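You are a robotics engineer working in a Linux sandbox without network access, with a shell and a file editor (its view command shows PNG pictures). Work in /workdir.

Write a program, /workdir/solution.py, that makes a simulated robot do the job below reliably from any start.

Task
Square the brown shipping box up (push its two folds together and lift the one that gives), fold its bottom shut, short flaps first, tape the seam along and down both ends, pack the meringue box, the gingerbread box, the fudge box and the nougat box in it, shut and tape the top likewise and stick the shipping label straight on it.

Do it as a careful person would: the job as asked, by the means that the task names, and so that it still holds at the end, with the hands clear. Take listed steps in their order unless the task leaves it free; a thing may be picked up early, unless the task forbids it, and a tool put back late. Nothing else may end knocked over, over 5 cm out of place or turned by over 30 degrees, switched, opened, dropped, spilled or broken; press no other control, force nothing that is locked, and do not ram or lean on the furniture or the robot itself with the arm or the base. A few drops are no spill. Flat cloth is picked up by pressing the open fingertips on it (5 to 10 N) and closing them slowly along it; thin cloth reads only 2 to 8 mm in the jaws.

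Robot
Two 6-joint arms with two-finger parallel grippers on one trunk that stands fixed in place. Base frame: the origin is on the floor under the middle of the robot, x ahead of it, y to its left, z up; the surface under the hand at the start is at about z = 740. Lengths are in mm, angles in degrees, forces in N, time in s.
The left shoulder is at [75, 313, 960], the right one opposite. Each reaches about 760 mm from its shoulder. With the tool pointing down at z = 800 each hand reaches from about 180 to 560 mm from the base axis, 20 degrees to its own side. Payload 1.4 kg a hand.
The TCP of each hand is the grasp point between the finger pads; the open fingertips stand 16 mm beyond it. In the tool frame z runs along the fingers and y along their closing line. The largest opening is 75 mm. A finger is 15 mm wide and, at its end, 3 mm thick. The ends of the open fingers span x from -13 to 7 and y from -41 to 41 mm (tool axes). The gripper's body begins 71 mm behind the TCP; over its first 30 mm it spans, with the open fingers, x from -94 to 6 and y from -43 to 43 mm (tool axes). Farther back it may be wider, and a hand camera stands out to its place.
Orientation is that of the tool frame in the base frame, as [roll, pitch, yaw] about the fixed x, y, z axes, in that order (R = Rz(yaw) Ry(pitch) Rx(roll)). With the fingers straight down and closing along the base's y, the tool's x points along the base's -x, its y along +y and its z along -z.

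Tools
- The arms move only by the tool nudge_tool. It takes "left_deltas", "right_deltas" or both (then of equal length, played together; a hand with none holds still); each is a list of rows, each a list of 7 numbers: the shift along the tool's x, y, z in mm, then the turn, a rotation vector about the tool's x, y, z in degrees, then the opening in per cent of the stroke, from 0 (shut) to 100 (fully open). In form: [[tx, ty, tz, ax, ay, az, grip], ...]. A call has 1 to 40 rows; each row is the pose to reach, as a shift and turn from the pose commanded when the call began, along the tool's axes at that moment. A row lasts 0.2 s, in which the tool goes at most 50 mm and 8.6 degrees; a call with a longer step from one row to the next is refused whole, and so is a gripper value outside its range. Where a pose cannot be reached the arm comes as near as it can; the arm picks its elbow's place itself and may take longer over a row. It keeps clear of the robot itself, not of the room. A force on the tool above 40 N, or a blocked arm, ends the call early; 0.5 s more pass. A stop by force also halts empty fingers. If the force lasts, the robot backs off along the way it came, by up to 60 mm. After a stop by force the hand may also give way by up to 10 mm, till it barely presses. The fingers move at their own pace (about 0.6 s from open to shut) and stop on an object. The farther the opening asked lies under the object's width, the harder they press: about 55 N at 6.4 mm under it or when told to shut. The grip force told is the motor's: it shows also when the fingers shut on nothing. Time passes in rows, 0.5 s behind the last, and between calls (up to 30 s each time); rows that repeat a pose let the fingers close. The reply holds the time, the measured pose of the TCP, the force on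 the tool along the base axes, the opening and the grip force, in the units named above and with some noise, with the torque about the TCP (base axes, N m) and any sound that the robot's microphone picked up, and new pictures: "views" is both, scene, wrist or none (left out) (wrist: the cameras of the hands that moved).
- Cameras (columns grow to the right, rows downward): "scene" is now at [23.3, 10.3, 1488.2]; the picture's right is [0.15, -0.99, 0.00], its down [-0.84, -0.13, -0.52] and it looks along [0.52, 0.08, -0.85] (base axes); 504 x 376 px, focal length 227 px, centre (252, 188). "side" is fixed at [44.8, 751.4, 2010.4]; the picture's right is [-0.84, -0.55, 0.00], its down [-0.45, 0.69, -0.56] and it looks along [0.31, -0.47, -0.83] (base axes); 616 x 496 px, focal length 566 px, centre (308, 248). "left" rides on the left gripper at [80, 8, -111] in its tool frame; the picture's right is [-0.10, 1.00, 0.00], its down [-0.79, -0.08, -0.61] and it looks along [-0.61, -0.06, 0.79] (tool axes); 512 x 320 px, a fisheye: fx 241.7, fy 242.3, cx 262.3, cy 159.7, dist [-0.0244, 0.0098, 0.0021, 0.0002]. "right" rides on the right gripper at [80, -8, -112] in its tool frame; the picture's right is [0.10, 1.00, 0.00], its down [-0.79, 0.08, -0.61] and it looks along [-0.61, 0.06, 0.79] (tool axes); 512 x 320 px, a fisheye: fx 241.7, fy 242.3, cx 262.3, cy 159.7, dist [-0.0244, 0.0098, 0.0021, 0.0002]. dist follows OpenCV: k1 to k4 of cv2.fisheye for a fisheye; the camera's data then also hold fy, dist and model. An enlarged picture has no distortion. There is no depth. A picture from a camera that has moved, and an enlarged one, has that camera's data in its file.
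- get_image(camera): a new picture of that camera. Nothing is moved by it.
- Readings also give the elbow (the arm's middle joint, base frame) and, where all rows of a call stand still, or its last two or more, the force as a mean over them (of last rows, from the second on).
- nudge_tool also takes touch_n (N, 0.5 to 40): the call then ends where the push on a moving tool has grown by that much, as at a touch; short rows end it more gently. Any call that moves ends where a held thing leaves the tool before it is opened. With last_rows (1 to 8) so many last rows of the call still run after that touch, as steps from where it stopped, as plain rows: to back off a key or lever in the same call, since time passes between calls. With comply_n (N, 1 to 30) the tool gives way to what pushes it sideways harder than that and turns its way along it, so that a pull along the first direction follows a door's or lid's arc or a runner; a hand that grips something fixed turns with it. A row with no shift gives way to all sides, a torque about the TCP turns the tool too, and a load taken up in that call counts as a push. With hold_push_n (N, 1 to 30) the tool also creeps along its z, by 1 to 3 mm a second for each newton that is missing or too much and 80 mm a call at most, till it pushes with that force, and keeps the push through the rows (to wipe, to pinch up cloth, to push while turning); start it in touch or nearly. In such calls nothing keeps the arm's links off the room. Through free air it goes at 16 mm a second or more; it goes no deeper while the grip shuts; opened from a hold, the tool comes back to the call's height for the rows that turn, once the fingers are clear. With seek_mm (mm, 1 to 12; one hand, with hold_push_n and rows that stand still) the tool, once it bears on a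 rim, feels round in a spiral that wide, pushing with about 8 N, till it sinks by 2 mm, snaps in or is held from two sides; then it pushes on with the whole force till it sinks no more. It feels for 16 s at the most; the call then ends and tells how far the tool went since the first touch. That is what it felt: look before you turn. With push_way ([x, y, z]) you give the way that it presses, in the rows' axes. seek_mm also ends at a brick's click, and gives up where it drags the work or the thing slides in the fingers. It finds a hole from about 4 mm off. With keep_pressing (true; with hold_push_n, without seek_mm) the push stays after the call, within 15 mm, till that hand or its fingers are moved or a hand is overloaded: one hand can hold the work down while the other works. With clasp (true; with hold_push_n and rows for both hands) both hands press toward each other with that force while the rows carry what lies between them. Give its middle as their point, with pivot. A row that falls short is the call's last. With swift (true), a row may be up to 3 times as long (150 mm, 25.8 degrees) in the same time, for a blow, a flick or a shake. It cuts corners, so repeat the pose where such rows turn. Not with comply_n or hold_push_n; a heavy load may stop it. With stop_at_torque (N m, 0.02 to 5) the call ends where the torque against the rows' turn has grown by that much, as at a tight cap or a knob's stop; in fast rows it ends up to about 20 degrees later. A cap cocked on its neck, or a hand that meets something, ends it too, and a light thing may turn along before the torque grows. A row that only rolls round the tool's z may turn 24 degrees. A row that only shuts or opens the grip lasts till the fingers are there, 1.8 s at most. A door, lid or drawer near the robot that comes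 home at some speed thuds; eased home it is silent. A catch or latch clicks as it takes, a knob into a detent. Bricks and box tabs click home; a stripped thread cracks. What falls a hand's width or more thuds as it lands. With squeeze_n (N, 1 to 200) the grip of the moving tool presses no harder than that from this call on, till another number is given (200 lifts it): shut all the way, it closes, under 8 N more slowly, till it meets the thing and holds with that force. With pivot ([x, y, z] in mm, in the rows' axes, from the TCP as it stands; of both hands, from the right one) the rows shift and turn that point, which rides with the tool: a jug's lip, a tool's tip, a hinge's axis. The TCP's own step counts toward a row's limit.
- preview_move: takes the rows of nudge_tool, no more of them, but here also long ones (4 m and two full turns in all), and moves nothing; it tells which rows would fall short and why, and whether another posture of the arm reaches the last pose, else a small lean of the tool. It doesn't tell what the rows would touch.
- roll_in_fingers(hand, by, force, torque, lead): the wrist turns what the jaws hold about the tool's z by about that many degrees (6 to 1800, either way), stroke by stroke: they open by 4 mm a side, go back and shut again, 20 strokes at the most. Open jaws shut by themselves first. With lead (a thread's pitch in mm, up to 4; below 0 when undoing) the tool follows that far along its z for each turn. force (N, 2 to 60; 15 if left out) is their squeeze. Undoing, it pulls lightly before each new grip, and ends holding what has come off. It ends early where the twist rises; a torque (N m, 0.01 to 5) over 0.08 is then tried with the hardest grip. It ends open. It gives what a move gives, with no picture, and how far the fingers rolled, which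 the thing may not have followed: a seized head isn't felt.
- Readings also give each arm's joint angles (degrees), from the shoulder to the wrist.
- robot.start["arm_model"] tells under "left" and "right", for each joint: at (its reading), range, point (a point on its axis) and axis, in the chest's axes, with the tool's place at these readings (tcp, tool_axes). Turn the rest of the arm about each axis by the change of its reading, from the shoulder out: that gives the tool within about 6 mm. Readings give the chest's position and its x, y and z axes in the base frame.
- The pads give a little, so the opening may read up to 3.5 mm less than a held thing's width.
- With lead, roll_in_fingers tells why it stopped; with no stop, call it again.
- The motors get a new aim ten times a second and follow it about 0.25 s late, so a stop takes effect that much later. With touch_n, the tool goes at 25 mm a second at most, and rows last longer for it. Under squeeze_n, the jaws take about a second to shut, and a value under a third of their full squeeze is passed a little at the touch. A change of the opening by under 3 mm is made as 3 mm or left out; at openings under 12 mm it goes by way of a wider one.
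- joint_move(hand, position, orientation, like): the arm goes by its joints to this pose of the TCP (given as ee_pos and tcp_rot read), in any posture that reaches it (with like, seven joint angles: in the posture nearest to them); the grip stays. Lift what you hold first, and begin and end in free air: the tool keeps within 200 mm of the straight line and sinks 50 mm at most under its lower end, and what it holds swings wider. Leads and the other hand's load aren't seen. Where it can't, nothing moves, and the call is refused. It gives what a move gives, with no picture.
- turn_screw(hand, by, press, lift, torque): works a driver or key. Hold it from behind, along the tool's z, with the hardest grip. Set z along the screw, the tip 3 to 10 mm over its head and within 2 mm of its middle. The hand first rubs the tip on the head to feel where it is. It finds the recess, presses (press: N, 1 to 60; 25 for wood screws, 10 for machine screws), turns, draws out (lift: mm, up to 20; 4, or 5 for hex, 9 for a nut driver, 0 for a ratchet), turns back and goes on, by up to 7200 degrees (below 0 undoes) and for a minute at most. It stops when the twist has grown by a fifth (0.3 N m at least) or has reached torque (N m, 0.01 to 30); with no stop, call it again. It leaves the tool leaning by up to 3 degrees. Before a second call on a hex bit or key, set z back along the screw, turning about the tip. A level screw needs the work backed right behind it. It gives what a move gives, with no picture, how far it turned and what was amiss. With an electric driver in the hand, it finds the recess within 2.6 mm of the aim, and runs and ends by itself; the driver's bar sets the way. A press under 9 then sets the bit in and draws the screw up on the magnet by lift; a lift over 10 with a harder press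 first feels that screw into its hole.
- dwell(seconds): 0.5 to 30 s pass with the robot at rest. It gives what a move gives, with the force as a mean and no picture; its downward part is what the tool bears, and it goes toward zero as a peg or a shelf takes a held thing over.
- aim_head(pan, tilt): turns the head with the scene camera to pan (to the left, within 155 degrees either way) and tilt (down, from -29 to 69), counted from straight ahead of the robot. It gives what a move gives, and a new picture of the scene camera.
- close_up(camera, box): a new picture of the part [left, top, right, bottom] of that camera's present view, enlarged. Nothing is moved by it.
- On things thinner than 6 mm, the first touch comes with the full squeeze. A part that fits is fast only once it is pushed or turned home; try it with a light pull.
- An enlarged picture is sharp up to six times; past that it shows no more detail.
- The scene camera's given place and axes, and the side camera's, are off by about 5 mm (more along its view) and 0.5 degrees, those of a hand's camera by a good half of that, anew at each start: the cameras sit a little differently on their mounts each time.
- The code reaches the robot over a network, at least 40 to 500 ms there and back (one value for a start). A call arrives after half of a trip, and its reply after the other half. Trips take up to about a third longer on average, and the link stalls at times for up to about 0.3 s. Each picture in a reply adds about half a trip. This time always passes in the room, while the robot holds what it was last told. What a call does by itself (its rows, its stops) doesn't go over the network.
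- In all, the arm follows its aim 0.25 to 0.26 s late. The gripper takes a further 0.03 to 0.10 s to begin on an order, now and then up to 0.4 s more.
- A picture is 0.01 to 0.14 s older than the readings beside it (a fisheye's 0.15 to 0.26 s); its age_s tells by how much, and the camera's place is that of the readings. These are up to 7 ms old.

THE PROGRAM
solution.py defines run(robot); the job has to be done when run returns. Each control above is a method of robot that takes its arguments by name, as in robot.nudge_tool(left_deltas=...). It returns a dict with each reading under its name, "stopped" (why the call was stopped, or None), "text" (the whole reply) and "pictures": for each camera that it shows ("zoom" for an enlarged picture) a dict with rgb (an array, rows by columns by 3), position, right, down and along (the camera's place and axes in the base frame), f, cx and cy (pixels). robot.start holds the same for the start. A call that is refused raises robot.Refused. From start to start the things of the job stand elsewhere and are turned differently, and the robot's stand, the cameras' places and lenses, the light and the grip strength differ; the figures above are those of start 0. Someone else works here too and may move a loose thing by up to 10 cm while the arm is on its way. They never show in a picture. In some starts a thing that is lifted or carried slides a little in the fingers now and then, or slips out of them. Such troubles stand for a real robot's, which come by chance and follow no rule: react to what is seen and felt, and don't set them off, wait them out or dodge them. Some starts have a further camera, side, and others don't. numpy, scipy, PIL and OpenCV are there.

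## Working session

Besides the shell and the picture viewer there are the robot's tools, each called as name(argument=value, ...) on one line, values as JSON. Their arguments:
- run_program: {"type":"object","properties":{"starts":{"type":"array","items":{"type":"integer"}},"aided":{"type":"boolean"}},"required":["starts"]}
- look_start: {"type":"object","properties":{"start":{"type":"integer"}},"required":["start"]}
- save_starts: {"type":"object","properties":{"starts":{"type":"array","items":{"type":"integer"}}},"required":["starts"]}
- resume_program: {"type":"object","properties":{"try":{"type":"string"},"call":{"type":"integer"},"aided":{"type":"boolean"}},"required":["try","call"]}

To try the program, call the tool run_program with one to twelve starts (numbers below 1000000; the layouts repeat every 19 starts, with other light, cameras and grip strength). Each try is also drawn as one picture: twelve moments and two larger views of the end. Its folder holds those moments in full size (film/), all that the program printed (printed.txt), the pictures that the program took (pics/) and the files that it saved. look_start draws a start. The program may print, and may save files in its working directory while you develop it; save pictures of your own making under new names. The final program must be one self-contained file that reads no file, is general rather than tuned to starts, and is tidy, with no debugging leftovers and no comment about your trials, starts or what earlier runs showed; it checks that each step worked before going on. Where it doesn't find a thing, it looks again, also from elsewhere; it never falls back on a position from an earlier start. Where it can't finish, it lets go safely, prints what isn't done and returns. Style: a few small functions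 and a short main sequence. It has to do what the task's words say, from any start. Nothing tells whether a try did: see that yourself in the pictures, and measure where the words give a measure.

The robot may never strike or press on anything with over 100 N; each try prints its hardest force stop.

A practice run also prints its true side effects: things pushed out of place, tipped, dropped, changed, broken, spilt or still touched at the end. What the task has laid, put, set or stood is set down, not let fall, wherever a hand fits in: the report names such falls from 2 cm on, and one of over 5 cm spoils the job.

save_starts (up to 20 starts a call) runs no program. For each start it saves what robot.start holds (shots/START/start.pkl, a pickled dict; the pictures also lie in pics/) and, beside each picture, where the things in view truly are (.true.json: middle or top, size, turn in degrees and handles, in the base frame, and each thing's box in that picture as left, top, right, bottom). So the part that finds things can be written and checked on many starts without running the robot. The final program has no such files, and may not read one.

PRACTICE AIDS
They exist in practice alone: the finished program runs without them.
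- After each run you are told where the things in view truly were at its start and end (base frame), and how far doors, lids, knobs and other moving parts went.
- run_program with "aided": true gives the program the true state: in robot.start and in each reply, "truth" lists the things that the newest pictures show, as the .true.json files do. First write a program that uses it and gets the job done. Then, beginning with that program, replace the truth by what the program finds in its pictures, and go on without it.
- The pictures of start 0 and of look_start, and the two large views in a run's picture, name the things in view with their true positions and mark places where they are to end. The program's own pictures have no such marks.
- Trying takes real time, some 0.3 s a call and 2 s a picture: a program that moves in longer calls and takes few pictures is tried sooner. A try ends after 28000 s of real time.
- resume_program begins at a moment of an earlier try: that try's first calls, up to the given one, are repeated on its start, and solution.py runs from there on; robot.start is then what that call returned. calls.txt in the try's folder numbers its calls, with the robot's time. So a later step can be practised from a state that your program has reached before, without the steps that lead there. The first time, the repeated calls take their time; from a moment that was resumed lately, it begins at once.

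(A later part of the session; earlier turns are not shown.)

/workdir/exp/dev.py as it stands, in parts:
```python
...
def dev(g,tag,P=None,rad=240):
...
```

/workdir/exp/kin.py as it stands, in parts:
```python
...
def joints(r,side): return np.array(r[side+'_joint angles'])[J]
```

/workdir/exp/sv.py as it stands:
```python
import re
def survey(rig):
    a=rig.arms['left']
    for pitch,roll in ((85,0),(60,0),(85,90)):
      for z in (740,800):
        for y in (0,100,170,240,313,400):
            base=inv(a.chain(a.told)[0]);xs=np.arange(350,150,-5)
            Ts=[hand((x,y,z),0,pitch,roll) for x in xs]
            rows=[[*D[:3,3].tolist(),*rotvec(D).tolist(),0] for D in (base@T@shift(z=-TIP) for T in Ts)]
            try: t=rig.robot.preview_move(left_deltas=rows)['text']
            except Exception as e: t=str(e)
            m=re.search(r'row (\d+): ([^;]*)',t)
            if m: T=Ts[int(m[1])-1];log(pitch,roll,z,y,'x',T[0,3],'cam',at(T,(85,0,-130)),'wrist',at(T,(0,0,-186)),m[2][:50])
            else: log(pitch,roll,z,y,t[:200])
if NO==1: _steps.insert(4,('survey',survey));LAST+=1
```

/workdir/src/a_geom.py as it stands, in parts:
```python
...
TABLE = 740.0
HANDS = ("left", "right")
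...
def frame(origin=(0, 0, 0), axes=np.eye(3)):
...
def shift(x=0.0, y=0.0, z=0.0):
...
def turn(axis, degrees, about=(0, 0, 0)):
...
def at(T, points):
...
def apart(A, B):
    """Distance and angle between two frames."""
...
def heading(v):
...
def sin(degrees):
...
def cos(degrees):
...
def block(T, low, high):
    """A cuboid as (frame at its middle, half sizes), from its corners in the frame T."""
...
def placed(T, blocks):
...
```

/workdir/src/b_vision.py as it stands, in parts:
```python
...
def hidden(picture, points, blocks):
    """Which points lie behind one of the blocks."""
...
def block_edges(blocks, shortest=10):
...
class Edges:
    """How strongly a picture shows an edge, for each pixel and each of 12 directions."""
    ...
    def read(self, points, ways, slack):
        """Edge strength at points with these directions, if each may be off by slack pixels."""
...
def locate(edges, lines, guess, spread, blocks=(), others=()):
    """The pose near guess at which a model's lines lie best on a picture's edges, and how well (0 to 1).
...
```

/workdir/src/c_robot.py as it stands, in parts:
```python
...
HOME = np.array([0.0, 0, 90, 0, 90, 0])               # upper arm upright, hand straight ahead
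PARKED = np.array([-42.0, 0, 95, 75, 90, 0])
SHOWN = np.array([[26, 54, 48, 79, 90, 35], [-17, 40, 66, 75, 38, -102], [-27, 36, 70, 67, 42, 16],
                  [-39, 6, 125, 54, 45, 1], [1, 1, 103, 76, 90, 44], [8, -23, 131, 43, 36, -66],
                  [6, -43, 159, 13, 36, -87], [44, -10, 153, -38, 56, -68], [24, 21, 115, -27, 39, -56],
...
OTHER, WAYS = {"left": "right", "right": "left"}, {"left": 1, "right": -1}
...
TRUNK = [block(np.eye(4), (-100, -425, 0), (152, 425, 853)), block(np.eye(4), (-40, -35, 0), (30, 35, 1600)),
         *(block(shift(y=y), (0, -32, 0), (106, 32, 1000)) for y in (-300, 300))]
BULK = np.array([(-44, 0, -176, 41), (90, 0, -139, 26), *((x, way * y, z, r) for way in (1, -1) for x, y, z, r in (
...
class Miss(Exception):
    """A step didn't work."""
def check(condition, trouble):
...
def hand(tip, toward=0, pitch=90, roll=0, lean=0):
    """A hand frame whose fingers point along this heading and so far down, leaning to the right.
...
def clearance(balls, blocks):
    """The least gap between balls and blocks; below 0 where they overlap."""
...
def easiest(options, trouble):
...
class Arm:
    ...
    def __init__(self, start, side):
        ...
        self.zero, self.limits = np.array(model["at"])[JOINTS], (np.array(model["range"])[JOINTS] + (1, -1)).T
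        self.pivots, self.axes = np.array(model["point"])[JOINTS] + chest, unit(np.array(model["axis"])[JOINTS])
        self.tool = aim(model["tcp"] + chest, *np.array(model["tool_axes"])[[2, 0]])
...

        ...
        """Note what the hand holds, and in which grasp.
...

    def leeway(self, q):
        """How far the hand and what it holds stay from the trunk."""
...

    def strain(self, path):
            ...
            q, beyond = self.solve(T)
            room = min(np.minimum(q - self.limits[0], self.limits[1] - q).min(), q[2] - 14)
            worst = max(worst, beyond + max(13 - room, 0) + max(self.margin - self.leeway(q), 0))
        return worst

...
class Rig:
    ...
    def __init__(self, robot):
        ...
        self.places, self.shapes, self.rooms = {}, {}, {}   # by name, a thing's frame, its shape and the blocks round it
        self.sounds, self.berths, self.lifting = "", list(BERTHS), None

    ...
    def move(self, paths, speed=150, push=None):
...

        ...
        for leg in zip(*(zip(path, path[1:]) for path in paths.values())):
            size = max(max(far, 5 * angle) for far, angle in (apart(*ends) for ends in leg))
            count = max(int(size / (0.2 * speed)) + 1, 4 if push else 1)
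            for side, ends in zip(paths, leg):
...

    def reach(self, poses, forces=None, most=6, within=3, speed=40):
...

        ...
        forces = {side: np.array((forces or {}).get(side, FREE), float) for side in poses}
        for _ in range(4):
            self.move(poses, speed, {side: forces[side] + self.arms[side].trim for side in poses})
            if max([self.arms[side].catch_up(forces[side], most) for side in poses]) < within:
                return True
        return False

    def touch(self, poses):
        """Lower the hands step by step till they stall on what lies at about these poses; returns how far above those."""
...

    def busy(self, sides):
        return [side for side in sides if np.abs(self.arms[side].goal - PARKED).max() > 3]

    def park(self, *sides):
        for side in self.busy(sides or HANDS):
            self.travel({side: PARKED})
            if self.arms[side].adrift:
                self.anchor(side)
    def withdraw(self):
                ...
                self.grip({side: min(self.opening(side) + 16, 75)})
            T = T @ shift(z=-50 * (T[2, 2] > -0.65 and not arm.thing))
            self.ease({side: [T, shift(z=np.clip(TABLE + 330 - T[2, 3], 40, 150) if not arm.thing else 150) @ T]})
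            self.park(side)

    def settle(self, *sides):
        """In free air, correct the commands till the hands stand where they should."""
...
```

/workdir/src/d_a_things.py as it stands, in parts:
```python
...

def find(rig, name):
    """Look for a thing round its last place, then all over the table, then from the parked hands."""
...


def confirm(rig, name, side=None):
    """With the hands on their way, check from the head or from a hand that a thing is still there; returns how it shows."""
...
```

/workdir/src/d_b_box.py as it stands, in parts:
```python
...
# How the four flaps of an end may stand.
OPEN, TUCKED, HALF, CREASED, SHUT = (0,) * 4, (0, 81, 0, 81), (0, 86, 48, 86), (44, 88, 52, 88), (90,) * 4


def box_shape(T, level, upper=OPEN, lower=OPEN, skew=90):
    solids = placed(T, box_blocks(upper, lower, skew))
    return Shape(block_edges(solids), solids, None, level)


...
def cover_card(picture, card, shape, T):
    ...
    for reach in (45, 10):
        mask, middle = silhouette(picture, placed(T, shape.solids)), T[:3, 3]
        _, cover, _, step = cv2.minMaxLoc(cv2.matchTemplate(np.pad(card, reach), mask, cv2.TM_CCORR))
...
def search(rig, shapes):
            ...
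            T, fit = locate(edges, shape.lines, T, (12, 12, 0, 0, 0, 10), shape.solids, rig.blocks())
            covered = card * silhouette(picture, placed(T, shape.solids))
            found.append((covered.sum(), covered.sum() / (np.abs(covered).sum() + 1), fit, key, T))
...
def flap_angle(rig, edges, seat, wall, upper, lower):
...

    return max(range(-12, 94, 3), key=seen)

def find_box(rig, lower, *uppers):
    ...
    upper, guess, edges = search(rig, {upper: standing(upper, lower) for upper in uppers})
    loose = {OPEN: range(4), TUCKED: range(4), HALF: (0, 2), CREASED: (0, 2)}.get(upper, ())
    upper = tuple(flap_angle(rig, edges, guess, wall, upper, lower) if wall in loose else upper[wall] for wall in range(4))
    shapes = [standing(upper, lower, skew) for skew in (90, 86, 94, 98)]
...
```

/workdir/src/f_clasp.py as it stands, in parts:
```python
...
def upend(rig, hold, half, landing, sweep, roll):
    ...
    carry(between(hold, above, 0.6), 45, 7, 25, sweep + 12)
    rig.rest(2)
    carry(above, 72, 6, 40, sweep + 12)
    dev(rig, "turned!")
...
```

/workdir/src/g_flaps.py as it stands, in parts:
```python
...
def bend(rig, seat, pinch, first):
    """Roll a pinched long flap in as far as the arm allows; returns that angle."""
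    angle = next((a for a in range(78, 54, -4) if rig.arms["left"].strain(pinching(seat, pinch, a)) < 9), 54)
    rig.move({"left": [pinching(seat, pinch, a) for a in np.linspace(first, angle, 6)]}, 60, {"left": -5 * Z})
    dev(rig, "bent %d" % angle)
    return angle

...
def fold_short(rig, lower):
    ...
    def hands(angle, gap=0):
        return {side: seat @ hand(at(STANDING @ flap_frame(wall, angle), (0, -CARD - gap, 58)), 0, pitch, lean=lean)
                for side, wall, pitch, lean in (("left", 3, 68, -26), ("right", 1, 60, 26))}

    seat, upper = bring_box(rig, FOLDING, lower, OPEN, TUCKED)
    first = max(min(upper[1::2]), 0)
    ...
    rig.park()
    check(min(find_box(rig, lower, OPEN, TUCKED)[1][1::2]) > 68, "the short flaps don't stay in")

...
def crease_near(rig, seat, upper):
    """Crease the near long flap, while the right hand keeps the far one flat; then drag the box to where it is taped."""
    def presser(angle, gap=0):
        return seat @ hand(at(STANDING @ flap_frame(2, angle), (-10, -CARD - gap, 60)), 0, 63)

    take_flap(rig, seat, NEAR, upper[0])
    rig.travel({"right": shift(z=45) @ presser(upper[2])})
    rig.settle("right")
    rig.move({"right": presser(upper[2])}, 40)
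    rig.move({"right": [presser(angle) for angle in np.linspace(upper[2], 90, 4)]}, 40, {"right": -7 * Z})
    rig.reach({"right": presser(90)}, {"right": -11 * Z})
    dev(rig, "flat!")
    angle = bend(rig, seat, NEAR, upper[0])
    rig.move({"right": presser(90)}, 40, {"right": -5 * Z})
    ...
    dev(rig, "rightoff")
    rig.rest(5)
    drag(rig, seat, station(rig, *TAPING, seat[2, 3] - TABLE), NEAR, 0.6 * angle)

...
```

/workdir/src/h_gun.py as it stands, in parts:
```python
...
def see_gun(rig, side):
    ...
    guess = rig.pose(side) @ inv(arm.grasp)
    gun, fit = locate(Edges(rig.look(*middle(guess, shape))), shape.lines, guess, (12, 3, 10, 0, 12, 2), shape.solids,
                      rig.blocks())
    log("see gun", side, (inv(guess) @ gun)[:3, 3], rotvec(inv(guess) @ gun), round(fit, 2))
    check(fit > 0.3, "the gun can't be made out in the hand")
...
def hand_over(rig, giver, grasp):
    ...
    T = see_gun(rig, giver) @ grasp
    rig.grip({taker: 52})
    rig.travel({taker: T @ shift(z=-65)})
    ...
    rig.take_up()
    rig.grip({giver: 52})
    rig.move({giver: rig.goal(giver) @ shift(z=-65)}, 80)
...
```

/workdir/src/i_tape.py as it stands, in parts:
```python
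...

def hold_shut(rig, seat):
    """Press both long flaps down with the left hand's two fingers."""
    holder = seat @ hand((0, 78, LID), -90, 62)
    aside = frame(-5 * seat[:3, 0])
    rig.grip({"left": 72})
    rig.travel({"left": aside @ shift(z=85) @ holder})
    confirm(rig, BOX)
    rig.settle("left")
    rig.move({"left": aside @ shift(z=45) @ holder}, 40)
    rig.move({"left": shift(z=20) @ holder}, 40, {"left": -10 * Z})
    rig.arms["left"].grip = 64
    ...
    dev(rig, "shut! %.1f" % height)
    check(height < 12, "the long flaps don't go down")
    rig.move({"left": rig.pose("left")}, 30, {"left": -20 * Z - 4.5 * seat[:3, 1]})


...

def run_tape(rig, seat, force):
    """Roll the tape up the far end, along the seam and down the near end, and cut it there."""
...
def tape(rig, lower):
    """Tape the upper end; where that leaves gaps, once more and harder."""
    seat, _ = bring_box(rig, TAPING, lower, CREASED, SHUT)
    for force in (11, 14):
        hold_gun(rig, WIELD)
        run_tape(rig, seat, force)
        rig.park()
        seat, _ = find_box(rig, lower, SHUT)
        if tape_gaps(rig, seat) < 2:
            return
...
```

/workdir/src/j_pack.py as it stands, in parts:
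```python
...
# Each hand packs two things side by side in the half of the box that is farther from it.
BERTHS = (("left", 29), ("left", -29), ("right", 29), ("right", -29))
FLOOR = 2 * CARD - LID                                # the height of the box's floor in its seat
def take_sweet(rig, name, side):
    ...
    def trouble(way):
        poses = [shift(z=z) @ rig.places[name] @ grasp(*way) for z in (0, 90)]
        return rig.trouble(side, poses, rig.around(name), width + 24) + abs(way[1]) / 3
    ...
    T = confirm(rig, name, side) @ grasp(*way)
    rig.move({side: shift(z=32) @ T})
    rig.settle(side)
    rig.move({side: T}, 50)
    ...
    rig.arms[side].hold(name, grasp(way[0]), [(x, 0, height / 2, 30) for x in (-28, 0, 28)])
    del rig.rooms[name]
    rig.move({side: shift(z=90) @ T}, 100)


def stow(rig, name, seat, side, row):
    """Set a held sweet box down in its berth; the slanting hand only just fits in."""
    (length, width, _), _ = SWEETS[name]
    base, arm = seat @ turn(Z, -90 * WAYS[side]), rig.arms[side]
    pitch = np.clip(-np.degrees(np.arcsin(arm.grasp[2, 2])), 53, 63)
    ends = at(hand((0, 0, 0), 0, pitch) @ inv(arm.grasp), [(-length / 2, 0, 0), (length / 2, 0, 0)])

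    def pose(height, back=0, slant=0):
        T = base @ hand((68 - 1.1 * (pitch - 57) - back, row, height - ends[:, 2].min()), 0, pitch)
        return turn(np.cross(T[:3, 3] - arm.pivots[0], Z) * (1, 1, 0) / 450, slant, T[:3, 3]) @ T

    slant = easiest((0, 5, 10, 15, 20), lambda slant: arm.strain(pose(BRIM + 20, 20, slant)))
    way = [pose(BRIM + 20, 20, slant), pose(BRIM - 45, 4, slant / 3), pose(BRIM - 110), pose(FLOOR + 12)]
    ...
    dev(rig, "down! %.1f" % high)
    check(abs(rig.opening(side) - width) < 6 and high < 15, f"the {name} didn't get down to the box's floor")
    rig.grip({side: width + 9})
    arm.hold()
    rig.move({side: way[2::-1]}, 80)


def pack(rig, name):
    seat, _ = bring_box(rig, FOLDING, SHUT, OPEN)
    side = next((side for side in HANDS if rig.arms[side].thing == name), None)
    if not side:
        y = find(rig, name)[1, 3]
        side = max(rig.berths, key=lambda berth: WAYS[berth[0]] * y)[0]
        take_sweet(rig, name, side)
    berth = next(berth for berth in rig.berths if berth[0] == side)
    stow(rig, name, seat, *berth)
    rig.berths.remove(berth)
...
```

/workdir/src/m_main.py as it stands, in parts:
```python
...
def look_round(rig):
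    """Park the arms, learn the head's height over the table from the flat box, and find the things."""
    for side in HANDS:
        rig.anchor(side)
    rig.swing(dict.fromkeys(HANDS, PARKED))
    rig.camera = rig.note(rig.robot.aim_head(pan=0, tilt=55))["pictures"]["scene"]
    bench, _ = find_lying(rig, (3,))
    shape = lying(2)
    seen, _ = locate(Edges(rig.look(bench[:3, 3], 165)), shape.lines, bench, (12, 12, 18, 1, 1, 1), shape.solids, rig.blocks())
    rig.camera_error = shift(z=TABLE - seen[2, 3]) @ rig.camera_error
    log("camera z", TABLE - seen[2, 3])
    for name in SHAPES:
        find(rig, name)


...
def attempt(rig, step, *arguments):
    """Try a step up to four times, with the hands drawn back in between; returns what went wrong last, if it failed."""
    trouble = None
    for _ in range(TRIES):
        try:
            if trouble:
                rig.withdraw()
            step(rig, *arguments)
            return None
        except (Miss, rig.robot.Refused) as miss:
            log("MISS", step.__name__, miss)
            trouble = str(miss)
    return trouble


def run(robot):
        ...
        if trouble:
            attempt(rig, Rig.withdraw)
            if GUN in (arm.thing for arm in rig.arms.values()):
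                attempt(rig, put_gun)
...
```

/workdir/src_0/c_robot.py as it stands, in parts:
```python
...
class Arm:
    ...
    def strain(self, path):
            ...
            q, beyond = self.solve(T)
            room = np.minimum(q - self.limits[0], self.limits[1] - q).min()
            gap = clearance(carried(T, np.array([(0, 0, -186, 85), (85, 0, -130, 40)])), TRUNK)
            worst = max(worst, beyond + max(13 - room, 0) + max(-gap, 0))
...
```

View /workdir/view/a.png

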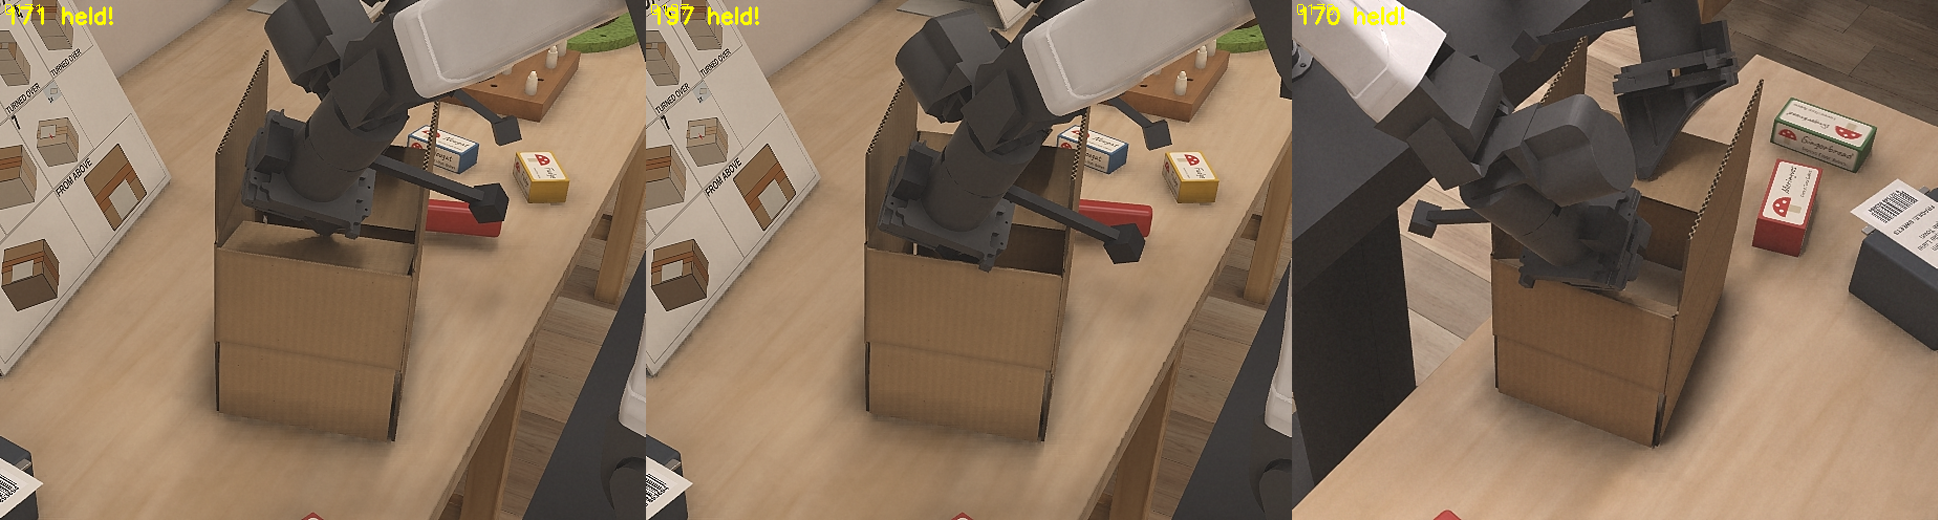

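```bash
cd /workdir; cp -r src src_098; cat > /tmp/e1.py <<'E'
exec(open('/workdir/tools/sub.py').read())
sub('src/c_robot.py',
'''PARKED = np.array([-42.0, 0, 95, 75, 90, 0])
''','''PARKED = np.array([-42.0, 0, 95, 75, 90, 0])
CARRYING = np.array([-35.0, 0, 85, 10, 60, 0])        # parked with the gun
''',
'''         *(block(shift(y=y), (0, -32, 0), (106, 32, 1000)) for y in (-300, 300))]''',
'''         block(np.eye(4), (-100, -130, 1380), (140, 130, 1600)),
         *(block(shift(y=y), (0, -32, 0), (106, 32, 1000)) for y in (-300, 300))]''',
'''        self.pivots, self.axes =''','''        self.limits[0, 2] = 16                        # the elbow is never told to go quite straight
        self.pivots, self.axes =''',
'''            room = min(np.minimum(q - self.limits[0], self.limits[1] - q).min(), q[2] - 14)
''','''            room = np.minimum(q - self.limits[0], self.limits[1] - q).min()
''',
'''            size = max(max(far, 5 * angle) for far, angle in (apart(*ends) for ends in leg))
''','''            size = max(self.arms[side].effort(*ends) for side, ends in zip(paths, leg))
''',
'''    def leeway(self, q):''','''    def effort(self, A, B):
        """How long a move is, in millimetres or what takes as long in turns of the hand and the joints."""
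        far, angle = apart(A, B)
        return max(far, 5 * angle, 6 * np.abs(self.solve(A)[0] - self.solve(B)[0]).max())

    def leeway(self, q):''',
'''    def busy(self, sides):
        return [side for side in sides if np.abs(self.arms[side].goal - PARKED).max() > 3]

    def park(self, *sides):
        for side in self.busy(sides or HANDS):
            self.travel({side: PARKED})
''','''    def parked(self, side):
        return CARRYING if self.arms[side].thing == GUN else PARKED

    def busy(self, sides):
        return [side for side in sides if np.abs(self.arms[side].goal - self.parked(side)).max() > 3]

    def park(self, *sides):
        for side in self.busy(sides or HANDS):
            self.travel({side: self.parked(side)})
''',
'''            T = T @ shift(z=-50 * (T[2, 2] > -0.65 and not arm.thing))
            self.ease({side: [T, shift(z=np.clip(TABLE + 330 - T[2, 3], 40, 150) if not arm.thing else 150) @ T]})
''','''            T = T @ shift(z=-50 * (T[2, 2] > -0.65 and not arm.thing))
            rises = np.linspace(np.clip(TABLE + 290 - T[2, 3], 40, 260), 0, 9)
            rise = next((z for z in rises if arm.strain(shift(z=z) @ T) < 10), 0)
            self.ease({side: [T, shift(z=rise) @ T]}, 90)
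''',
'''        for _ in range(4):
            commands = {}
            for side in sides:
                arm = self.arms[side]
                miss = arm.goal - arm.read
                if apart(self.pose(side), self.goal(side))[0] > 1.5 or np.abs(miss).max() > 0.7:
''','''        for tries in range(4):
            commands = {}
            for side in sides:
                arm = self.arms[side]
                miss, far = arm.goal - arm.read, apart(self.pose(side), self.goal(side))[0]
                if far > 9 and tries > 1:
                    arm.bias = np.zeros(6)
                    raise Miss(f"something is in the way of the {side} hand")
                if far > 1.5 or np.abs(miss).max() > 0.7:
''')
sub('src/m_main.py',
'''    for name in SHAPES:
        find(rig, name)
''','''    pictures = survey(rig)
    for name in SHAPES:
        if not pick_out(rig, name, pictures):
            find(rig, name)
''',
'''    trouble = None
    for _ in range(TRIES):
        try:
            if trouble:
                rig.withdraw()
            step(rig, *arguments)
            return None
        except (Miss, rig.robot.Refused) as miss:
            log("MISS", step.__name__, miss)
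            trouble = str(miss)
    return trouble
''','''    for _ in range(TRIES):
        try:
            step(rig, *arguments)
            return None
        except (Miss, rig.robot.Refused) as miss:
            log("MISS", step.__name__, miss)
            trouble = str(miss)
        if step is not Rig.withdraw:
            attempt(rig, Rig.withdraw)
    return trouble
''',
'''            attempt(rig, Rig.withdraw)
            if GUN in''','''            if GUN in''')
s=open('/workdir/src/d_a_things.py').read()
a,b=s.index('def find(rig, name):'),s.index('def confirm(')
s=s[:a]+'''def survey(rig):
    return [rig.look((450, y, TABLE), 290) for y in (380, -400, 0)]


def pick_out(rig, name, pictures):
    """Note where these pictures show a thing best; False if none shows it."""
    shape, things, sightings = SHAPES[name], rig.around(name), [(0.27, None)]
    for picture in pictures:
        edges, others = Edges(picture), things + rig.blocks() * int(picture["position"][0] < 100)
        for guess, match in spot(picture, shape):
            if match > max(score for score, _ in sightings) and not hidden(picture, at(guess, [20 * Z]), things)[0]:
                T, fit = locate(edges, shape.lines, guess, (8, 8, 0, 0, 0, 8), shape.solids, others)
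                sightings.append((match * fit * (fit > 0.6), T))
    score, T = max(sightings, key=lambda sighting: sighting[0])
    if T is not None:
        log("found", name, T[:3, 3], round(heading(T[:3, 0]), 1), round(score, 2))
        rig.remember(name, T, shape)
    return T is not None


def find(rig, name):
    """Look for a thing round its last place, then all over the table, then from the parked hands."""
    point, radius = middle(rig.places.get(name, shift(400, 0, TABLE)), SHAPES[name])
    check(pick_out(rig, name, [rig.look(point, radius + 90)]) or pick_out(rig, name, survey(rig))
          or pick_out(rig, name, [rig.look((450, 440 * way, TABLE), 290, side) for side, way in WAYS.items()]),
          f"the {name} is nowhere to be seen")
    return rig.places[name]


'''+s[b:]
open('/workdir/src/d_a_things.py','w').write(s)
sub('src/d_b_box.py',
'''    solids = placed(T, box_blocks(upper, lower, skew))
    return Shape(block_edges(solids), solids, None, level)
''','''    """The box as a shape; its patches are the panels that have the colour of card, which its floor hasn't."""
    solids = placed(T, box_blocks(upper, lower, skew))
    return Shape(block_edges(solids), solids, solids[:8] if lower == SHUT else solids, level)
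''',
'silhouette(picture, placed(T, shape.solids)), T','silhouette(picture, placed(T, shape.patches)), T',
'card * silhouette(picture, placed(T, shape.solids))','card * silhouette(picture, placed(T, shape.patches))',
'    return max(range(-12, 94, 3), key=seen)','    return max((angle for angle in range(-12, 94, 3) if abs(angle - upper[wall]) < 46), key=seen)',
'''    loose = {OPEN: range(4), TUCKED: range(4), HALF: (0, 2), CREASED: (0, 2)}.get(upper, ())
''','''    loose = {SHUT: (), HALF: (0, 2), CREASED: (0, 2)}.get(upper, range(4))
''',
'''(44, 88, 52, 88), (90,) * 4
''','''(44, 88, 52, 88), (90,) * 4
LOPSIDED = (0, 81, 0, 0), (0, 0, 0, 81)
''')
sub('src/g_flaps.py',
'''    """Roll a pinched long flap in as far as the arm allows; returns that angle."""''','''    """Roll a pinched long flap in as far as the arm allows, and wait for its crease to set; returns that angle."""''',
'''    dev(rig, "bent %d" % angle)
''','''    rig.reach({"left": pinching(seat, pinch, angle)}, {"left": -8 * Z}, most=3)
    rig.rest(6)
    dev(rig, "bent! %d" % angle)
''',
'''(0, -CARD - gap, 58)), 0, pitch, lean=lean)
                for side, wall, pitch, lean in (("left", 3, 68, -26), ("right", 1, 60, 26))}
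''','''(0, -CARD - gap, 58)) - 8 * X, 0, pitch, lean=lean)
                for side, wall, pitch, lean in (("left", 3, 67, -26), ("right", 1, 60, 26))}
''',
'bring_box(rig, FOLDING, lower, OPEN, TUCKED)','bring_box(rig, FOLDING, lower, OPEN, TUCKED, *LOPSIDED)',
'find_box(rig, lower, OPEN, TUCKED)[1]','find_box(rig, lower, OPEN, TUCKED, *LOPSIDED)[1]',
'''    def presser(angle, gap=0):
        return seat @ hand(at(STANDING @ flap_frame(2, angle), (-10, -CARD - gap, 60)), 0, 63)

    take_flap(rig, seat, NEAR, upper[0])
    rig.travel({"right": shift(z=45) @ presser(upper[2])})
    rig.settle("right")
    rig.move({"right": presser(upper[2])}, 40)
    rig.move({"right": [presser(angle) for angle in np.linspace(upper[2], 90, 4)]}, 40, {"right": -7 * Z})
    rig.reach({"right": presser(90)}, {"right": -11 * Z})
    dev(rig, "flat!")
''','''    def presser(angle, gap=0, way=None):
        along, toward, pitch = way or pressing
        return seat @ hand(at(STANDING @ flap_frame(2, angle), (along, -CARD - gap, 62)), toward, pitch)

    ways = [(along, toward, pitch) for along in (-10, -25) for toward in (0, 12) for pitch in (63, 59)]
    pressing = easiest(ways, lambda way: rig.arms["right"].strain(shift(z=25) @ presser(upper[2], 0, way)))
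    take_flap(rig, seat, NEAR, upper[0])
    rig.travel({"right": shift(z=25) @ presser(upper[2])})
    rig.settle("right")
    rig.move({"right": presser(upper[2])}, 40)
    for angle in np.linspace(upper[2], 90, 6):
        inward = min((90 - angle) / 2, 20)
        rig.reach({"right": presser(angle)}, {"right": -8 * (cos(inward) * Z + sin(inward) * seat[:3, 0])}, most=3, within=6)
        dev(rig, "press %d" % angle)
    rig.reach({"right": presser(90)}, {"right": -11 * Z})
    dev(rig, "flat!")
    if apart(rig.pose("right"), presser(90))[0] > 22:
        log("presser off")
''',
'''    rig.rest(5)
    drag(rig, seat, station''','''    rig.rest(2)
    drag(rig, seat, station''')
sub('src/h_gun.py',
'''    gun, fit = locate(Edges(rig.look(*middle(guess, shape))), shape.lines, guess, (12, 3, 10, 0, 12, 2), shape.solids,
                      rig.blocks())
''','''    edges = Edges(rig.look(*middle(guess, shape)))
    gun, fit = locate(edges, shape.lines, guess, (12, 3, 10, 0, 12, 2), shape.solids, rig.blocks())
    if fit < 0.45:
        gun, fit = locate(edges, shape.lines, guess, (25, 4, 14, 0, 45, 3), shape.solids, rig.blocks())
''',
'rig.grip({taker: 52})','rig.grip({taker: 75})',
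'''    rig.grip({giver: 52})''','''    rig.grip({giver: 60})''')
sub('src/i_tape.py',
'''def hold_shut(rig, seat):
    """Press both long flaps down with the left hand's two fingers."""
    holder = seat @ hand((0, 78, LID), -90, 62)
    aside = frame(-5 * seat[:3, 0])
    rig.grip({"left": 72})
    rig.travel({"left": aside @ shift(z=85) @ holder})
    confirm(rig, BOX)
    rig.settle("left")
    rig.move({"left": aside @ shift(z=45) @ holder}, 40)
''','''def hold_shut(rig, seat, upper, lower):
    """Press both long flaps down with the left hand's two fingers; returns the seat, which shifts under that."""
    holder = seat @ hand((0, 78, LID), -90, 62)
    aside = frame(FLAP / 2 * (sin(upper[0]) - sin(upper[2])) * seat[:3, 0])
    rig.grip({"left": 75})
    rig.travel({"left": aside @ shift(z=85) @ holder})
    confirm(rig, BOX)
    rig.move({"left": aside @ shift(z=5 + FLAP * cos(min(upper))) @ holder}, 40)
    rig.settle("left")
    rig.move({"left": aside @ shift(z=FLAP / 2 * cos(min(upper))) @ holder}, 40, {"left": -4 * Z})
''',
'''    rig.move({"left": shift(z=20) @ holder}, 40, {"left": -10 * Z})''','''    rig.move({"left": shift(z=15 * cos(min(upper))) @ holder}, 40, {"left": -12 * Z})''',
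'''    check(height < 12, "the long flaps don't go down")
    rig.move({"left": rig.pose("left")}, 30, {"left": -20 * Z - 4.5 * seat[:3, 1]})
''','''    check(abs(height) < 12, "the long flaps don't go down")
    rig.move({"left": rig.pose("left")}, 30, {"left": -20 * Z - 4.5 * seat[:3, 1]})
    seat, upper = find_box(rig, lower, SHUT, (90, 90, 45, 90), (45, 90, 90, 90))
    check(upper == SHUT, "a long flap stays up")
    return seat
''',
'''def run_tape(rig, seat, force):''','''def run_tape(rig, seat, upper, lower, force):''',
'''    hold_shut(rig, seat)
    hover(-wall - 22, -68, 97)
    dev(rig, "before!")
    rig.sounds = ""
    far = lean_on(-wall, -68, 97, 1)
    for z in (-57, -46, -35, -24, -13):
        roll(far, z, 97, force - 2)
    dev(rig, "wall1!")
    check("rip" in rig.sounds, "the tape doesn't take")
''','''    seat = hold_shut(rig, seat, upper, lower)
    rig.sounds = ""
    for aside in (0, 9, -9):
        seam = seat @ shift(aside, 0, LID) @ turn(Z, 90)
        hover(-wall - 22, -68, 97)
        far = lean_on(-wall, -68, 97, 1)
        for z in (-57, -46, -35, -24, -13):
            roll(far, z, 97, force - 2)
        dev(rig, "wall1!")
        if "rip" in rig.sounds:
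            break
        hover(-wall - 22, -20, 97)
    check("rip" in rig.sounds, "the tape doesn't take")
''',
'''    seat, _ = bring_box(rig, TAPING, lower, CREASED, SHUT)
    for force in (11, 14):
        hold_gun(rig, WIELD)
        run_tape(rig, seat, force)
        rig.park()
        seat, _ = find_box(rig, lower, SHUT)
''','''    seat, upper = bring_box(rig, TAPING, lower, CREASED, SHUT)
    for force in (11, 14):
        hold_gun(rig, WIELD)
        run_tape(rig, seat, upper, lower, force)
        rig.park()
        seat, upper = find_box(rig, lower, SHUT, CREASED)
''',
'if tape_gaps(rig, seat) < 2:','if upper == SHUT and tape_gaps(rig, seat) < 2:')
sub('src/j_pack.py',
'''BERTHS = (("left", 29), ("left", -29), ("right", 29), ("right", -29))''','''BERTHS = (("left", 38), ("left", -38), ("right", 38), ("right", -38))''',
'for z in (0, 90)]','for z in (0, 30, 60, 90)]',
'''    rig.move({side: shift(z=32) @ T})
''','''    rig.move({side: shift(z=32) @ T}, 100)
''',
'''    del rig.rooms[name]
    rig.move({side: shift(z=90) @ T}, 100)
''','''    del rig.rooms[name]
    rig.taken = T
    rig.move({side: shift(z=90) @ T}, 100)


def put_back(rig, name, side):
    """Set a held sweet box down where it was taken, to take it anew."""
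    rig.travel({side: shift(z=90) @ rig.taken})
    rig.move({side: shift(z=25) @ rig.taken}, 100)
    rig.settle(side)
    rig.move({side: rig.taken}, 25)
    rig.grip({side: rig.opening(side) + 24})
    rig.arms[side].hold()
    rig.move({side: shift(z=90) @ rig.taken}, 100)
    rig.park()
''',
'''        T = base @ hand((68 - 1.1 * (pitch - 57) - back, row, height - ends[:, 2].min()), 0, pitch)
''','''        tip = (68 - 1.1 * (pitch - 57) - back, row, height + 3 - ends[:, 2].min())
        T = base @ hand(tip, 0, pitch, lean=8 * np.sign(row))
''',
'''    check(abs(rig.opening(side) - width) < 6 and high < 15, f"the {name} didn't get down to the box's floor")
    rig.grip({side: width + 9})
    arm.hold()
    rig.move({side: way[2::-1]}, 80)
''','''    landed = abs(rig.opening(side) - width) < 6 and high < 15
    if landed:
        rig.grip({side: width + 9})
        arm.hold()
    rig.move({side: way[2::-1]}, 80)
    check(landed, f"the {name} didn't get down to the box's floor")
''',
'''    seat, _ = bring_box(rig, FOLDING, SHUT, OPEN)
    side = next((side for side in HANDS if rig.arms[side].thing == name), None)
    if not side:
        y = find(rig, name)[1, 3]
        side = max(rig.berths, key=lambda berth: WAYS[berth[0]] * y)[0]
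        take_sweet(rig, name, side)
    berth = next(berth for berth in rig.berths if berth[0] == side)
    stow''','''    for side in HANDS:
        if rig.arms[side].thing == name:
            put_back(rig, name, side)
    seat, _ = bring_box(rig, FOLDING, SHUT, OPEN)
    y = find(rig, name)[1, 3]
    berth = max(rig.berths, key=lambda berth: WAYS[berth[0]] * y)
    take_sweet(rig, name, berth[0])
    stow''')
sub('src/c_robot.py','''self.sounds, self.berths, self.lifting = "", list(BERTHS), None''','''self.sounds, self.berths = "", list(BERTHS)
        self.lifting = self.taken = None                    # the grasp that lifted the gun, and the pose that took a sweet''')
E
python3 /tmp/e1.py; cat > /tmp/a.py <<'E'
exec(open('/workdir/tools/lay.py').read())
print(hand((0,0,0),0,57,lean=8)[:3,2])
E
python3 /tmp/a.py
```

```text
[ 0.5  0.1 -0.8]
```

```bash
cd /workdir; sed -i 's/shift(z=5 + FLAP \* cos(min(upper)))/shift(z=10 + FLAP * cos(min(upper)))/' src/i_tape.py; cat > /tmp/a.py <<'E'
import sys;sys.argv=sys.argv[:1]
exec(open('/workdir/tools/dry.py').read())
gs=[Dry(n) for n in range(19)]
def frames(g):
    seat=station(g,*TAPING,BRIM);spot=station(g,TAPING[0]-25,TAPING[1],LID);across=turn(Z,-90)
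    hold=seat@across@shift(-25,0,-37);land=spot@across@shift(25,0,39)
    top=land@shift(-75);top=shift(z=TABLE+179-top[2,3])@top
    return [hold,top,land]
FR=[]
for g in gs: RIG[0]=g;FR.append(frames(g))
for side,way in WAYS.items():
    res=[]
    for psi in range(-180,180,15):
      for al in (20,26,31):
        for be in (-15,0,15):
            def P(T,gap=0): return T@shift(y=way*(SHORT+CARD+gap))@turn(X,-90*way)@hand((0,0,0),psi,90-al,0,be)
            st=[ARM[side].strain(P(T)) for T in FR[0]]
            if max(st)>15: continue
            cl=[min(clearance(g.arms[side].balls(g.arms[side].solve(P(T,gap))[0],0),g.around(BOX)+[block(np.eye(4),(0,-900,0),(1000,900,TABLE))]) for T in (f[0],f[2]) for gap in (0,20)) for g,f in zip(gs,FR)]
            res.append((max(st)+max(0,15-min(cl)),psi,al,be,np.round(st),round(min(cl)),ARM[side].solve(P(FR[0][2]))[0].round(),P(FR[0][2])[:3,2].round(2)))
    print(side)
    for r in sorted(res,key=lambda r:r[0])[:14]: print(*r[1:])
E
time python3 /tmp/a.py
```

```text
left
15 31 15 [0 0 0] 0 [ 8. 51. 96.  2. 24. 39.] [ 0.1 -0.9 -0.3]
15 26 15 [0 0 0] -3 [ 8. 55. 86. 18. 21. 29.] [-0.  -0.9 -0.3]
30 31 15 [0 0 0] -4 [ 9. 55. 83. 27. 28. 37.] [-0.  -0.9 -0.5]
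0 26 15 [0. 0. 0.] -4 [  8.  53.  98. -10.  18.  34.] [ 0.1 -1.  -0.2]
0 20 15 [2. 2. 1.] -4 [ 8. 57. 84. 18. 15. 16.] [-0.  -1.  -0.2]
0 31 15 [0 0 0] -5 [  7.  51. 106. -28.  21.  45.] [ 0.1 -1.  -0.2]
15 20 15 [0 0 0] -8 [ 8. 63. 70. 42. 19. 15.] [-0.1 -0.9 -0.3]
45 31 15 [0 0 0] -8 [ 9. 61. 68. 51. 31. 37.] [-0.1 -0.8 -0.5]
30 26 15 [0 0 0] -10 [ 8. 61. 72. 42. 25. 28.] [-0.1 -0.9 -0.4]
60 31 15 [0. 0. 0.] -14 [10. 72. 46. 74. 35. 39.] [-0.3 -0.8 -0.6]
45 26 15 [0 0 0] -16 [ 9. 69. 55. 64. 29. 30.] [-0.2 -0.9 -0.5]
-15 20 15 [6. 6. 5.] -10 [  7.  55.  96. -14.  11.  24.] [ 0.  -1.  -0.1]
-15 31 15 [0. 1. 0.] -16 [  7.  56. 111. -63.  19.  55.] [ 0.2 -1.  -0.1]
30 20 15 [0 0 0] -18 [ 9. 71. 54. 64. 23. 16.] [-0.2 -0.9 -0.4]
right
-30 31 -15 [0. 2. 0.] 18 [ 13.  31. 153. -63.  62.  95.] [ 0.6  0.6 -0.5]
-30 26 -15 [0. 1. 0.] 12 [ 10.  34. 150. -63.  55.  94.] [ 0.6  0.7 -0.4]
-45 31 -15 [1. 5. 0.] 14 [ 11.  29. 148. -47.  55. 102.] [ 0.5  0.7 -0.5]
-15 20 -15 [6. 3. 1.] 14 [ 10.  39. 150. -75.  52.  84.] [ 0.6  0.7 -0.3]
-15 26 -15 [9. 6. 5.] 18 [ 12.  38. 154. -79.  60.  86.] [ 0.7  0.7 -0.3]
-15 31 -15 [11.  7.  7.] 22 [ 15.  37. 156. -81.  68.  87.] [ 0.7  0.6 -0.3]
-30 20 -15 [0 0 0] 4 [  8.  37. 147. -62.  47.  92.] [ 0.5  0.8 -0.4]
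-45 26 -15 [0. 4. 0.] 5 [  9.  32. 146. -49.  49. 101.] [ 0.5  0.7 -0.5]
-60 31 -15 [ 8. 12.  3.] 8 [  9.  29. 142. -32.  48. 107.] [ 0.4  0.7 -0.6]
-45 20 -15 [0. 4. 0.] -5 [  7.  37. 143. -51.  41. 100.] [ 0.4  0.8 -0.4]
-60 26 -15 [ 8. 12.  3.] -1 [  7.  33. 141. -36.  42. 107.] [ 0.4  0.8 -0.5]
-60 20 -15 [ 8. 13.  3.] -12 [  6.  38. 139. -40.  35. 107.] [ 0.3  0.8 -0.4]
150 20 15 [ 9.  5. 12.] -30 [  5.  43. 137. -53.   4. -94.] [-0.  1. -0.]
real	0m5.996s
user	0m5.992s
sys	0m0.192s
```

```bash
cd /workdir; sed -i 's/for al in (20,26,31):/for al,be in ((-30,0),(-22,22),(-22,-22),(0,30),(0,-30),(22,22),(22,-22),(30,0),(-12,28),(-12,-28),(12,28),(12,-28)):/; s/for be in (-15,0,15):/if 1:/' /tmp/a.py; python3 /tmp/a.py; cat > /tmp/b.py <<'E'
exec(open('/tmp/a.py').read().split('for side,way in')[0])
for side,way in WAYS.items():
  for sl in (45,55,60,65):
    for tilt in (35,45,55,65,75,90):
        def P(T,gap=0): return T@shift(y=way*(SHORT+CARD+gap))@turn(Y,tilt)@hand((0,0,0),-sl*way,0)
        st=[ARM[side].strain(P(T)) for T in FR[0]]
        cl=[min(clearance(g.arms[side].balls(g.arms[side].solve(P(T,gap))[0],0),g.around(BOX)+[block(np.eye(4),(0,-900,0),(1000,900,TABLE))]) for T in (f[0],f[2]) for gap in (0,20)) for g,f in zip(gs,FR)]
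        print(side,sl,tilt,np.round(st),round(min(cl)),round(np.median(cl)),ARM[side].solve(P(FR[0][2]))[0].round())
E
python3 /tmp/b.py
```

```text
left
-15 0 30 [0 0 0] 27 [ 11.  67.  50.  69.  29. -24.] [-0.2 -0.8 -0.5]
-15 12 28 [0 0 0] 18 [10. 53. 82. 29. 24. -5.] [-0.  -0.9 -0.4]
0 12 28 [0 0 0] 22 [10. 62. 63. 54. 27. -5.] [-0.1 -0.9 -0.5]
-30 0 30 [0 0 0] 12 [ 11.  55.  73.  44.  26. -25.] [-0.1 -0.9 -0.4]
-30 12 28 [0 0 0] 11 [ 9. 48. 97.  3. 20. -3.] [ 0.  -1.  -0.3]
15 22 22 [0 0 0] 9 [ 9. 59. 73. 41. 26. 15.] [-0.1 -0.9 -0.4]
0 22 22 [0 0 0] 9 [ 9. 53. 88. 16. 22. 16.] [ 0.  -0.9 -0.3]
15 12 28 [1. 2. 6.] 13 [11. 77. 34. 80. 31. -3.] [-0.3 -0.8 -0.5]
-30 -12 28 [ 4.  7. 11.] 20 [ 13.  75.  32.  85.  31. -42.] [-0.3 -0.8 -0.5]
-15 22 22 [0 0 0] 1 [  8.  50. 101. -12.  19.  21.] [ 0.1 -1.  -0.2]
30 22 22 [0 0 0] -1 [10. 68. 54. 64. 29. 16.] [-0.2 -0.8 -0.5]
-45 0 30 [0 0 0] -2 [ 10.  47.  91.  18.  23. -24.] [-0.  -0.9 -0.3]
-45 -12 28 [0 0 0] -2 [ 12.  58.  65.  56.  28. -44.] [-0.2 -0.9 -0.5]
-60 -22 22 [0 0 0] -9 [ 13.  59.  59.  65.  30. -63.] [-0.2 -0.8 -0.5]
right
-30 22 -22 [0 0 0] 20 [  9.  30. 144. -44.  49.  84.] [ 0.5  0.7 -0.5]
-30 12 -28 [0 0 0] 18 [  6.  32. 132. -21.  39.  72.] [ 0.3  0.8 -0.5]
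-15 0 -30 [0 0 0] 25 [  6.  34. 126. -12.  35.  55.] [ 0.2  0.8 -0.5]
-15 22 -22 [0 0 0] 31 [ 11.  30. 149. -58.  56.  78.] [ 0.6  0.7 -0.4]
-15 12 -28 [0 0 0] 34 [  8.  28. 139. -33.  46.  67.] [ 0.4  0.8 -0.5]
0 -22 -22 [0 0 0] 18 [  5.  45. 106.  17.  21.  22.] [-0.   0.9 -0.3]
0 0 -30 [0 0 0] 47 [  8.  29. 133. -23.  42.  50.] [ 0.3  0.8 -0.5]
0 -12 -28 [0 0 0] 34 [  6.  36. 119.  -3.  31.  38.] [ 0.1  0.9 -0.5]
0 12 -28 [0 0 0] 47 [ 11.  27. 145. -47.  53.  61.] [ 0.5  0.7 -0.5]
15 -22 -22 [0 0 0] 40 [  6.  37. 115.   5.  28.  19.] [ 0.1  0.9 -0.4]
15 0 -30 [0 0 0] 51 [ 10.  25. 140. -36.  49.  44.] [ 0.5  0.8 -0.5]
15 -12 -28 [0 0 0] 49 [  8.  29. 128. -14.  39.  33.] [ 0.3  0.8 -0.5]
15 12 -28 [0 0 0] 49 [ 13.  27. 151. -62.  59.  53.] [ 0.6  0.7 -0.4]
30 -22 -22 [0 0 0] 51 [  8.  30. 123.  -6.  36.  16.] [ 0.2  0.8 -0.5]
left 45 35 [0 0 0] 4 22 [ 13.  35. 115. -18.  37. -10.]
left 45 45 [0 0 0] 26 33 [ 13.  37. 106.   1.  39. -11.]
left 45 55 [0 0 0] 37 50 [ 14.  41.  94.  19.  40. -12.]
left 45 65 [0 0 0] 50 72 [ 14.  47.  81.  36.  42. -12.]
left 45 75 [0 0 0] 50 75 [ 15.  55.  65.  54.  43. -12.]
left 45 90 [ 3.  6. 23.] 51 75 [ 15.  82.  14.  92.  46. -11.]
left 55 35 [0 0 0] -6 9 [ 10.  41. 107.  -8.  26. -17.]
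left 55 45 [0 0 0] 7 20 [ 11.  43.  97.  11.  28. -19.]
left 55 55 [0 0 0] 17 37 [ 11.  48.  86.  28.  30. -19.]
left 55 65 [0 0 0] 30 56 [ 12.  54.  72.  45.  32. -19.]
left 55 75 [0 0 0] 36 57 [ 12.  62.  56.  62.  34. -19.]
left 55 90 [11. 11. 34.] 33 57 [ 13.  85.  14.  96.  36. -17.]
left 60 35 [0 0 0] -11 2 [ 10.  44. 101.  -0.  20. -22.]
left 60 45 [0 0 0] -2 16 [ 10.  47.  91.  18.  23. -24.]
left 60 55 [0 0 0] 6 29 [ 11.  52.  80.  35.  25. -25.]
left 60 65 [0 0 0] 19 46 [ 11.  59.  66.  52.  27. -24.]
left 60 75 [0 0 0] 27 48 [ 11.  67.  50.  69.  29. -24.]
left 60 90 [18. 14. 43.] 24 48 [ 12.  86.  14.  98.  32. -21.]
left 65 35 [1. 1. 0.] -16 -2 [  9.  49.  93.  12.  16. -31.]
left 65 45 [0 0 0] -11 15 [  9.  52.  83.  30.  18. -32.]
left 65 55 [0 0 0] -5 22 [ 10.  58.  72.  46.  20. -32.]
left 65 65 [0 0 0] 8 36 [ 10.  64.  58.  61.  23. -31.]
left 65 75 [1. 3. 4.] 18 38 [ 11.  74.  40.  78.  25. -30.]
left 65 90 [36. 19. 53.] 15 38 [ 11.  88.  14. 102.  27. -26.]
right 45 35 [0 0 0] 39 46 [ 28.  19. 156. -61.  91.  27.]
right 45 45 [0 0 0] 52 68 [ 25.  15. 152. -46.  84.  32.]
right 45 55 [0 0 0] 66 88 [ 22.  14. 146. -34.  77.  36.]
right 45 65 [0 0 0] 77 88 [ 19.  15. 140. -23.  71.  40.]
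right 45 75 [0 0 0] 73 89 [ 16.  18. 134. -12.  64.  42.]
right 45 90 [0 0 0] 64 77 [ 12.  24. 124.   2.  55.  45.]
right 55 35 [0. 1. 0.] 17 36 [ 22.  25. 157. -72.  76.  25.]
right 55 45 [0 0 0] 29 56 [ 19.  21. 154. -59.  71.  30.]
right 55 55 [0 0 0] 44 76 [ 17.  19. 149. -47.  65.  35.]
right 55 65 [0 0 0] 60 88 [ 14.  20. 144. -37.  60.  39.]
right 55 75 [0 0 0] 60 81 [ 12.  22. 139. -27.  54.  43.]
right 55 90 [0 0 0] 55 62 [  9.  26. 130. -14.  46.  48.]
right 60 35 [6. 3. 3.] 6 31 [ 19.  28. 157. -77.  68.  24.]
right 60 45 [0 0 0] 18 49 [ 17.  25. 153. -65.  64.  30.]
right 60 55 [0 0 0] 33 68 [ 14.  23. 150. -54.  59.  35.]
right 60 65 [0 0 0] 49 82 [ 12.  23. 145. -45.  54.  40.]
right 60 75 [0 0 0] 51 72 [ 10.  25. 140. -36.  49.  44.]
right 60 90 [0 0 0] 47 54 [  8.  29. 133. -23.  42.  50.]
right 65 35 [11.  4.  8.] -2 25 [ 16.  32. 156. -82.  61.  24.]
right 65 45 [0. 1. 0.] 8 42 [ 14.  29. 153. -71.  57.  30.]
right 65 55 [0 0 0] 22 60 [ 12.  28. 149. -61.  53.  36.]
right 65 65 [0 0 0] 38 72 [ 10.  28. 146. -53.  49.  41.]
right 65 75 [0 0 0] 41 63 [  9.  29. 142. -45.  45.  47.]
right 65 90 [0 0 0] 38 46 [  7.  32. 135. -34.  38.  54.]
```

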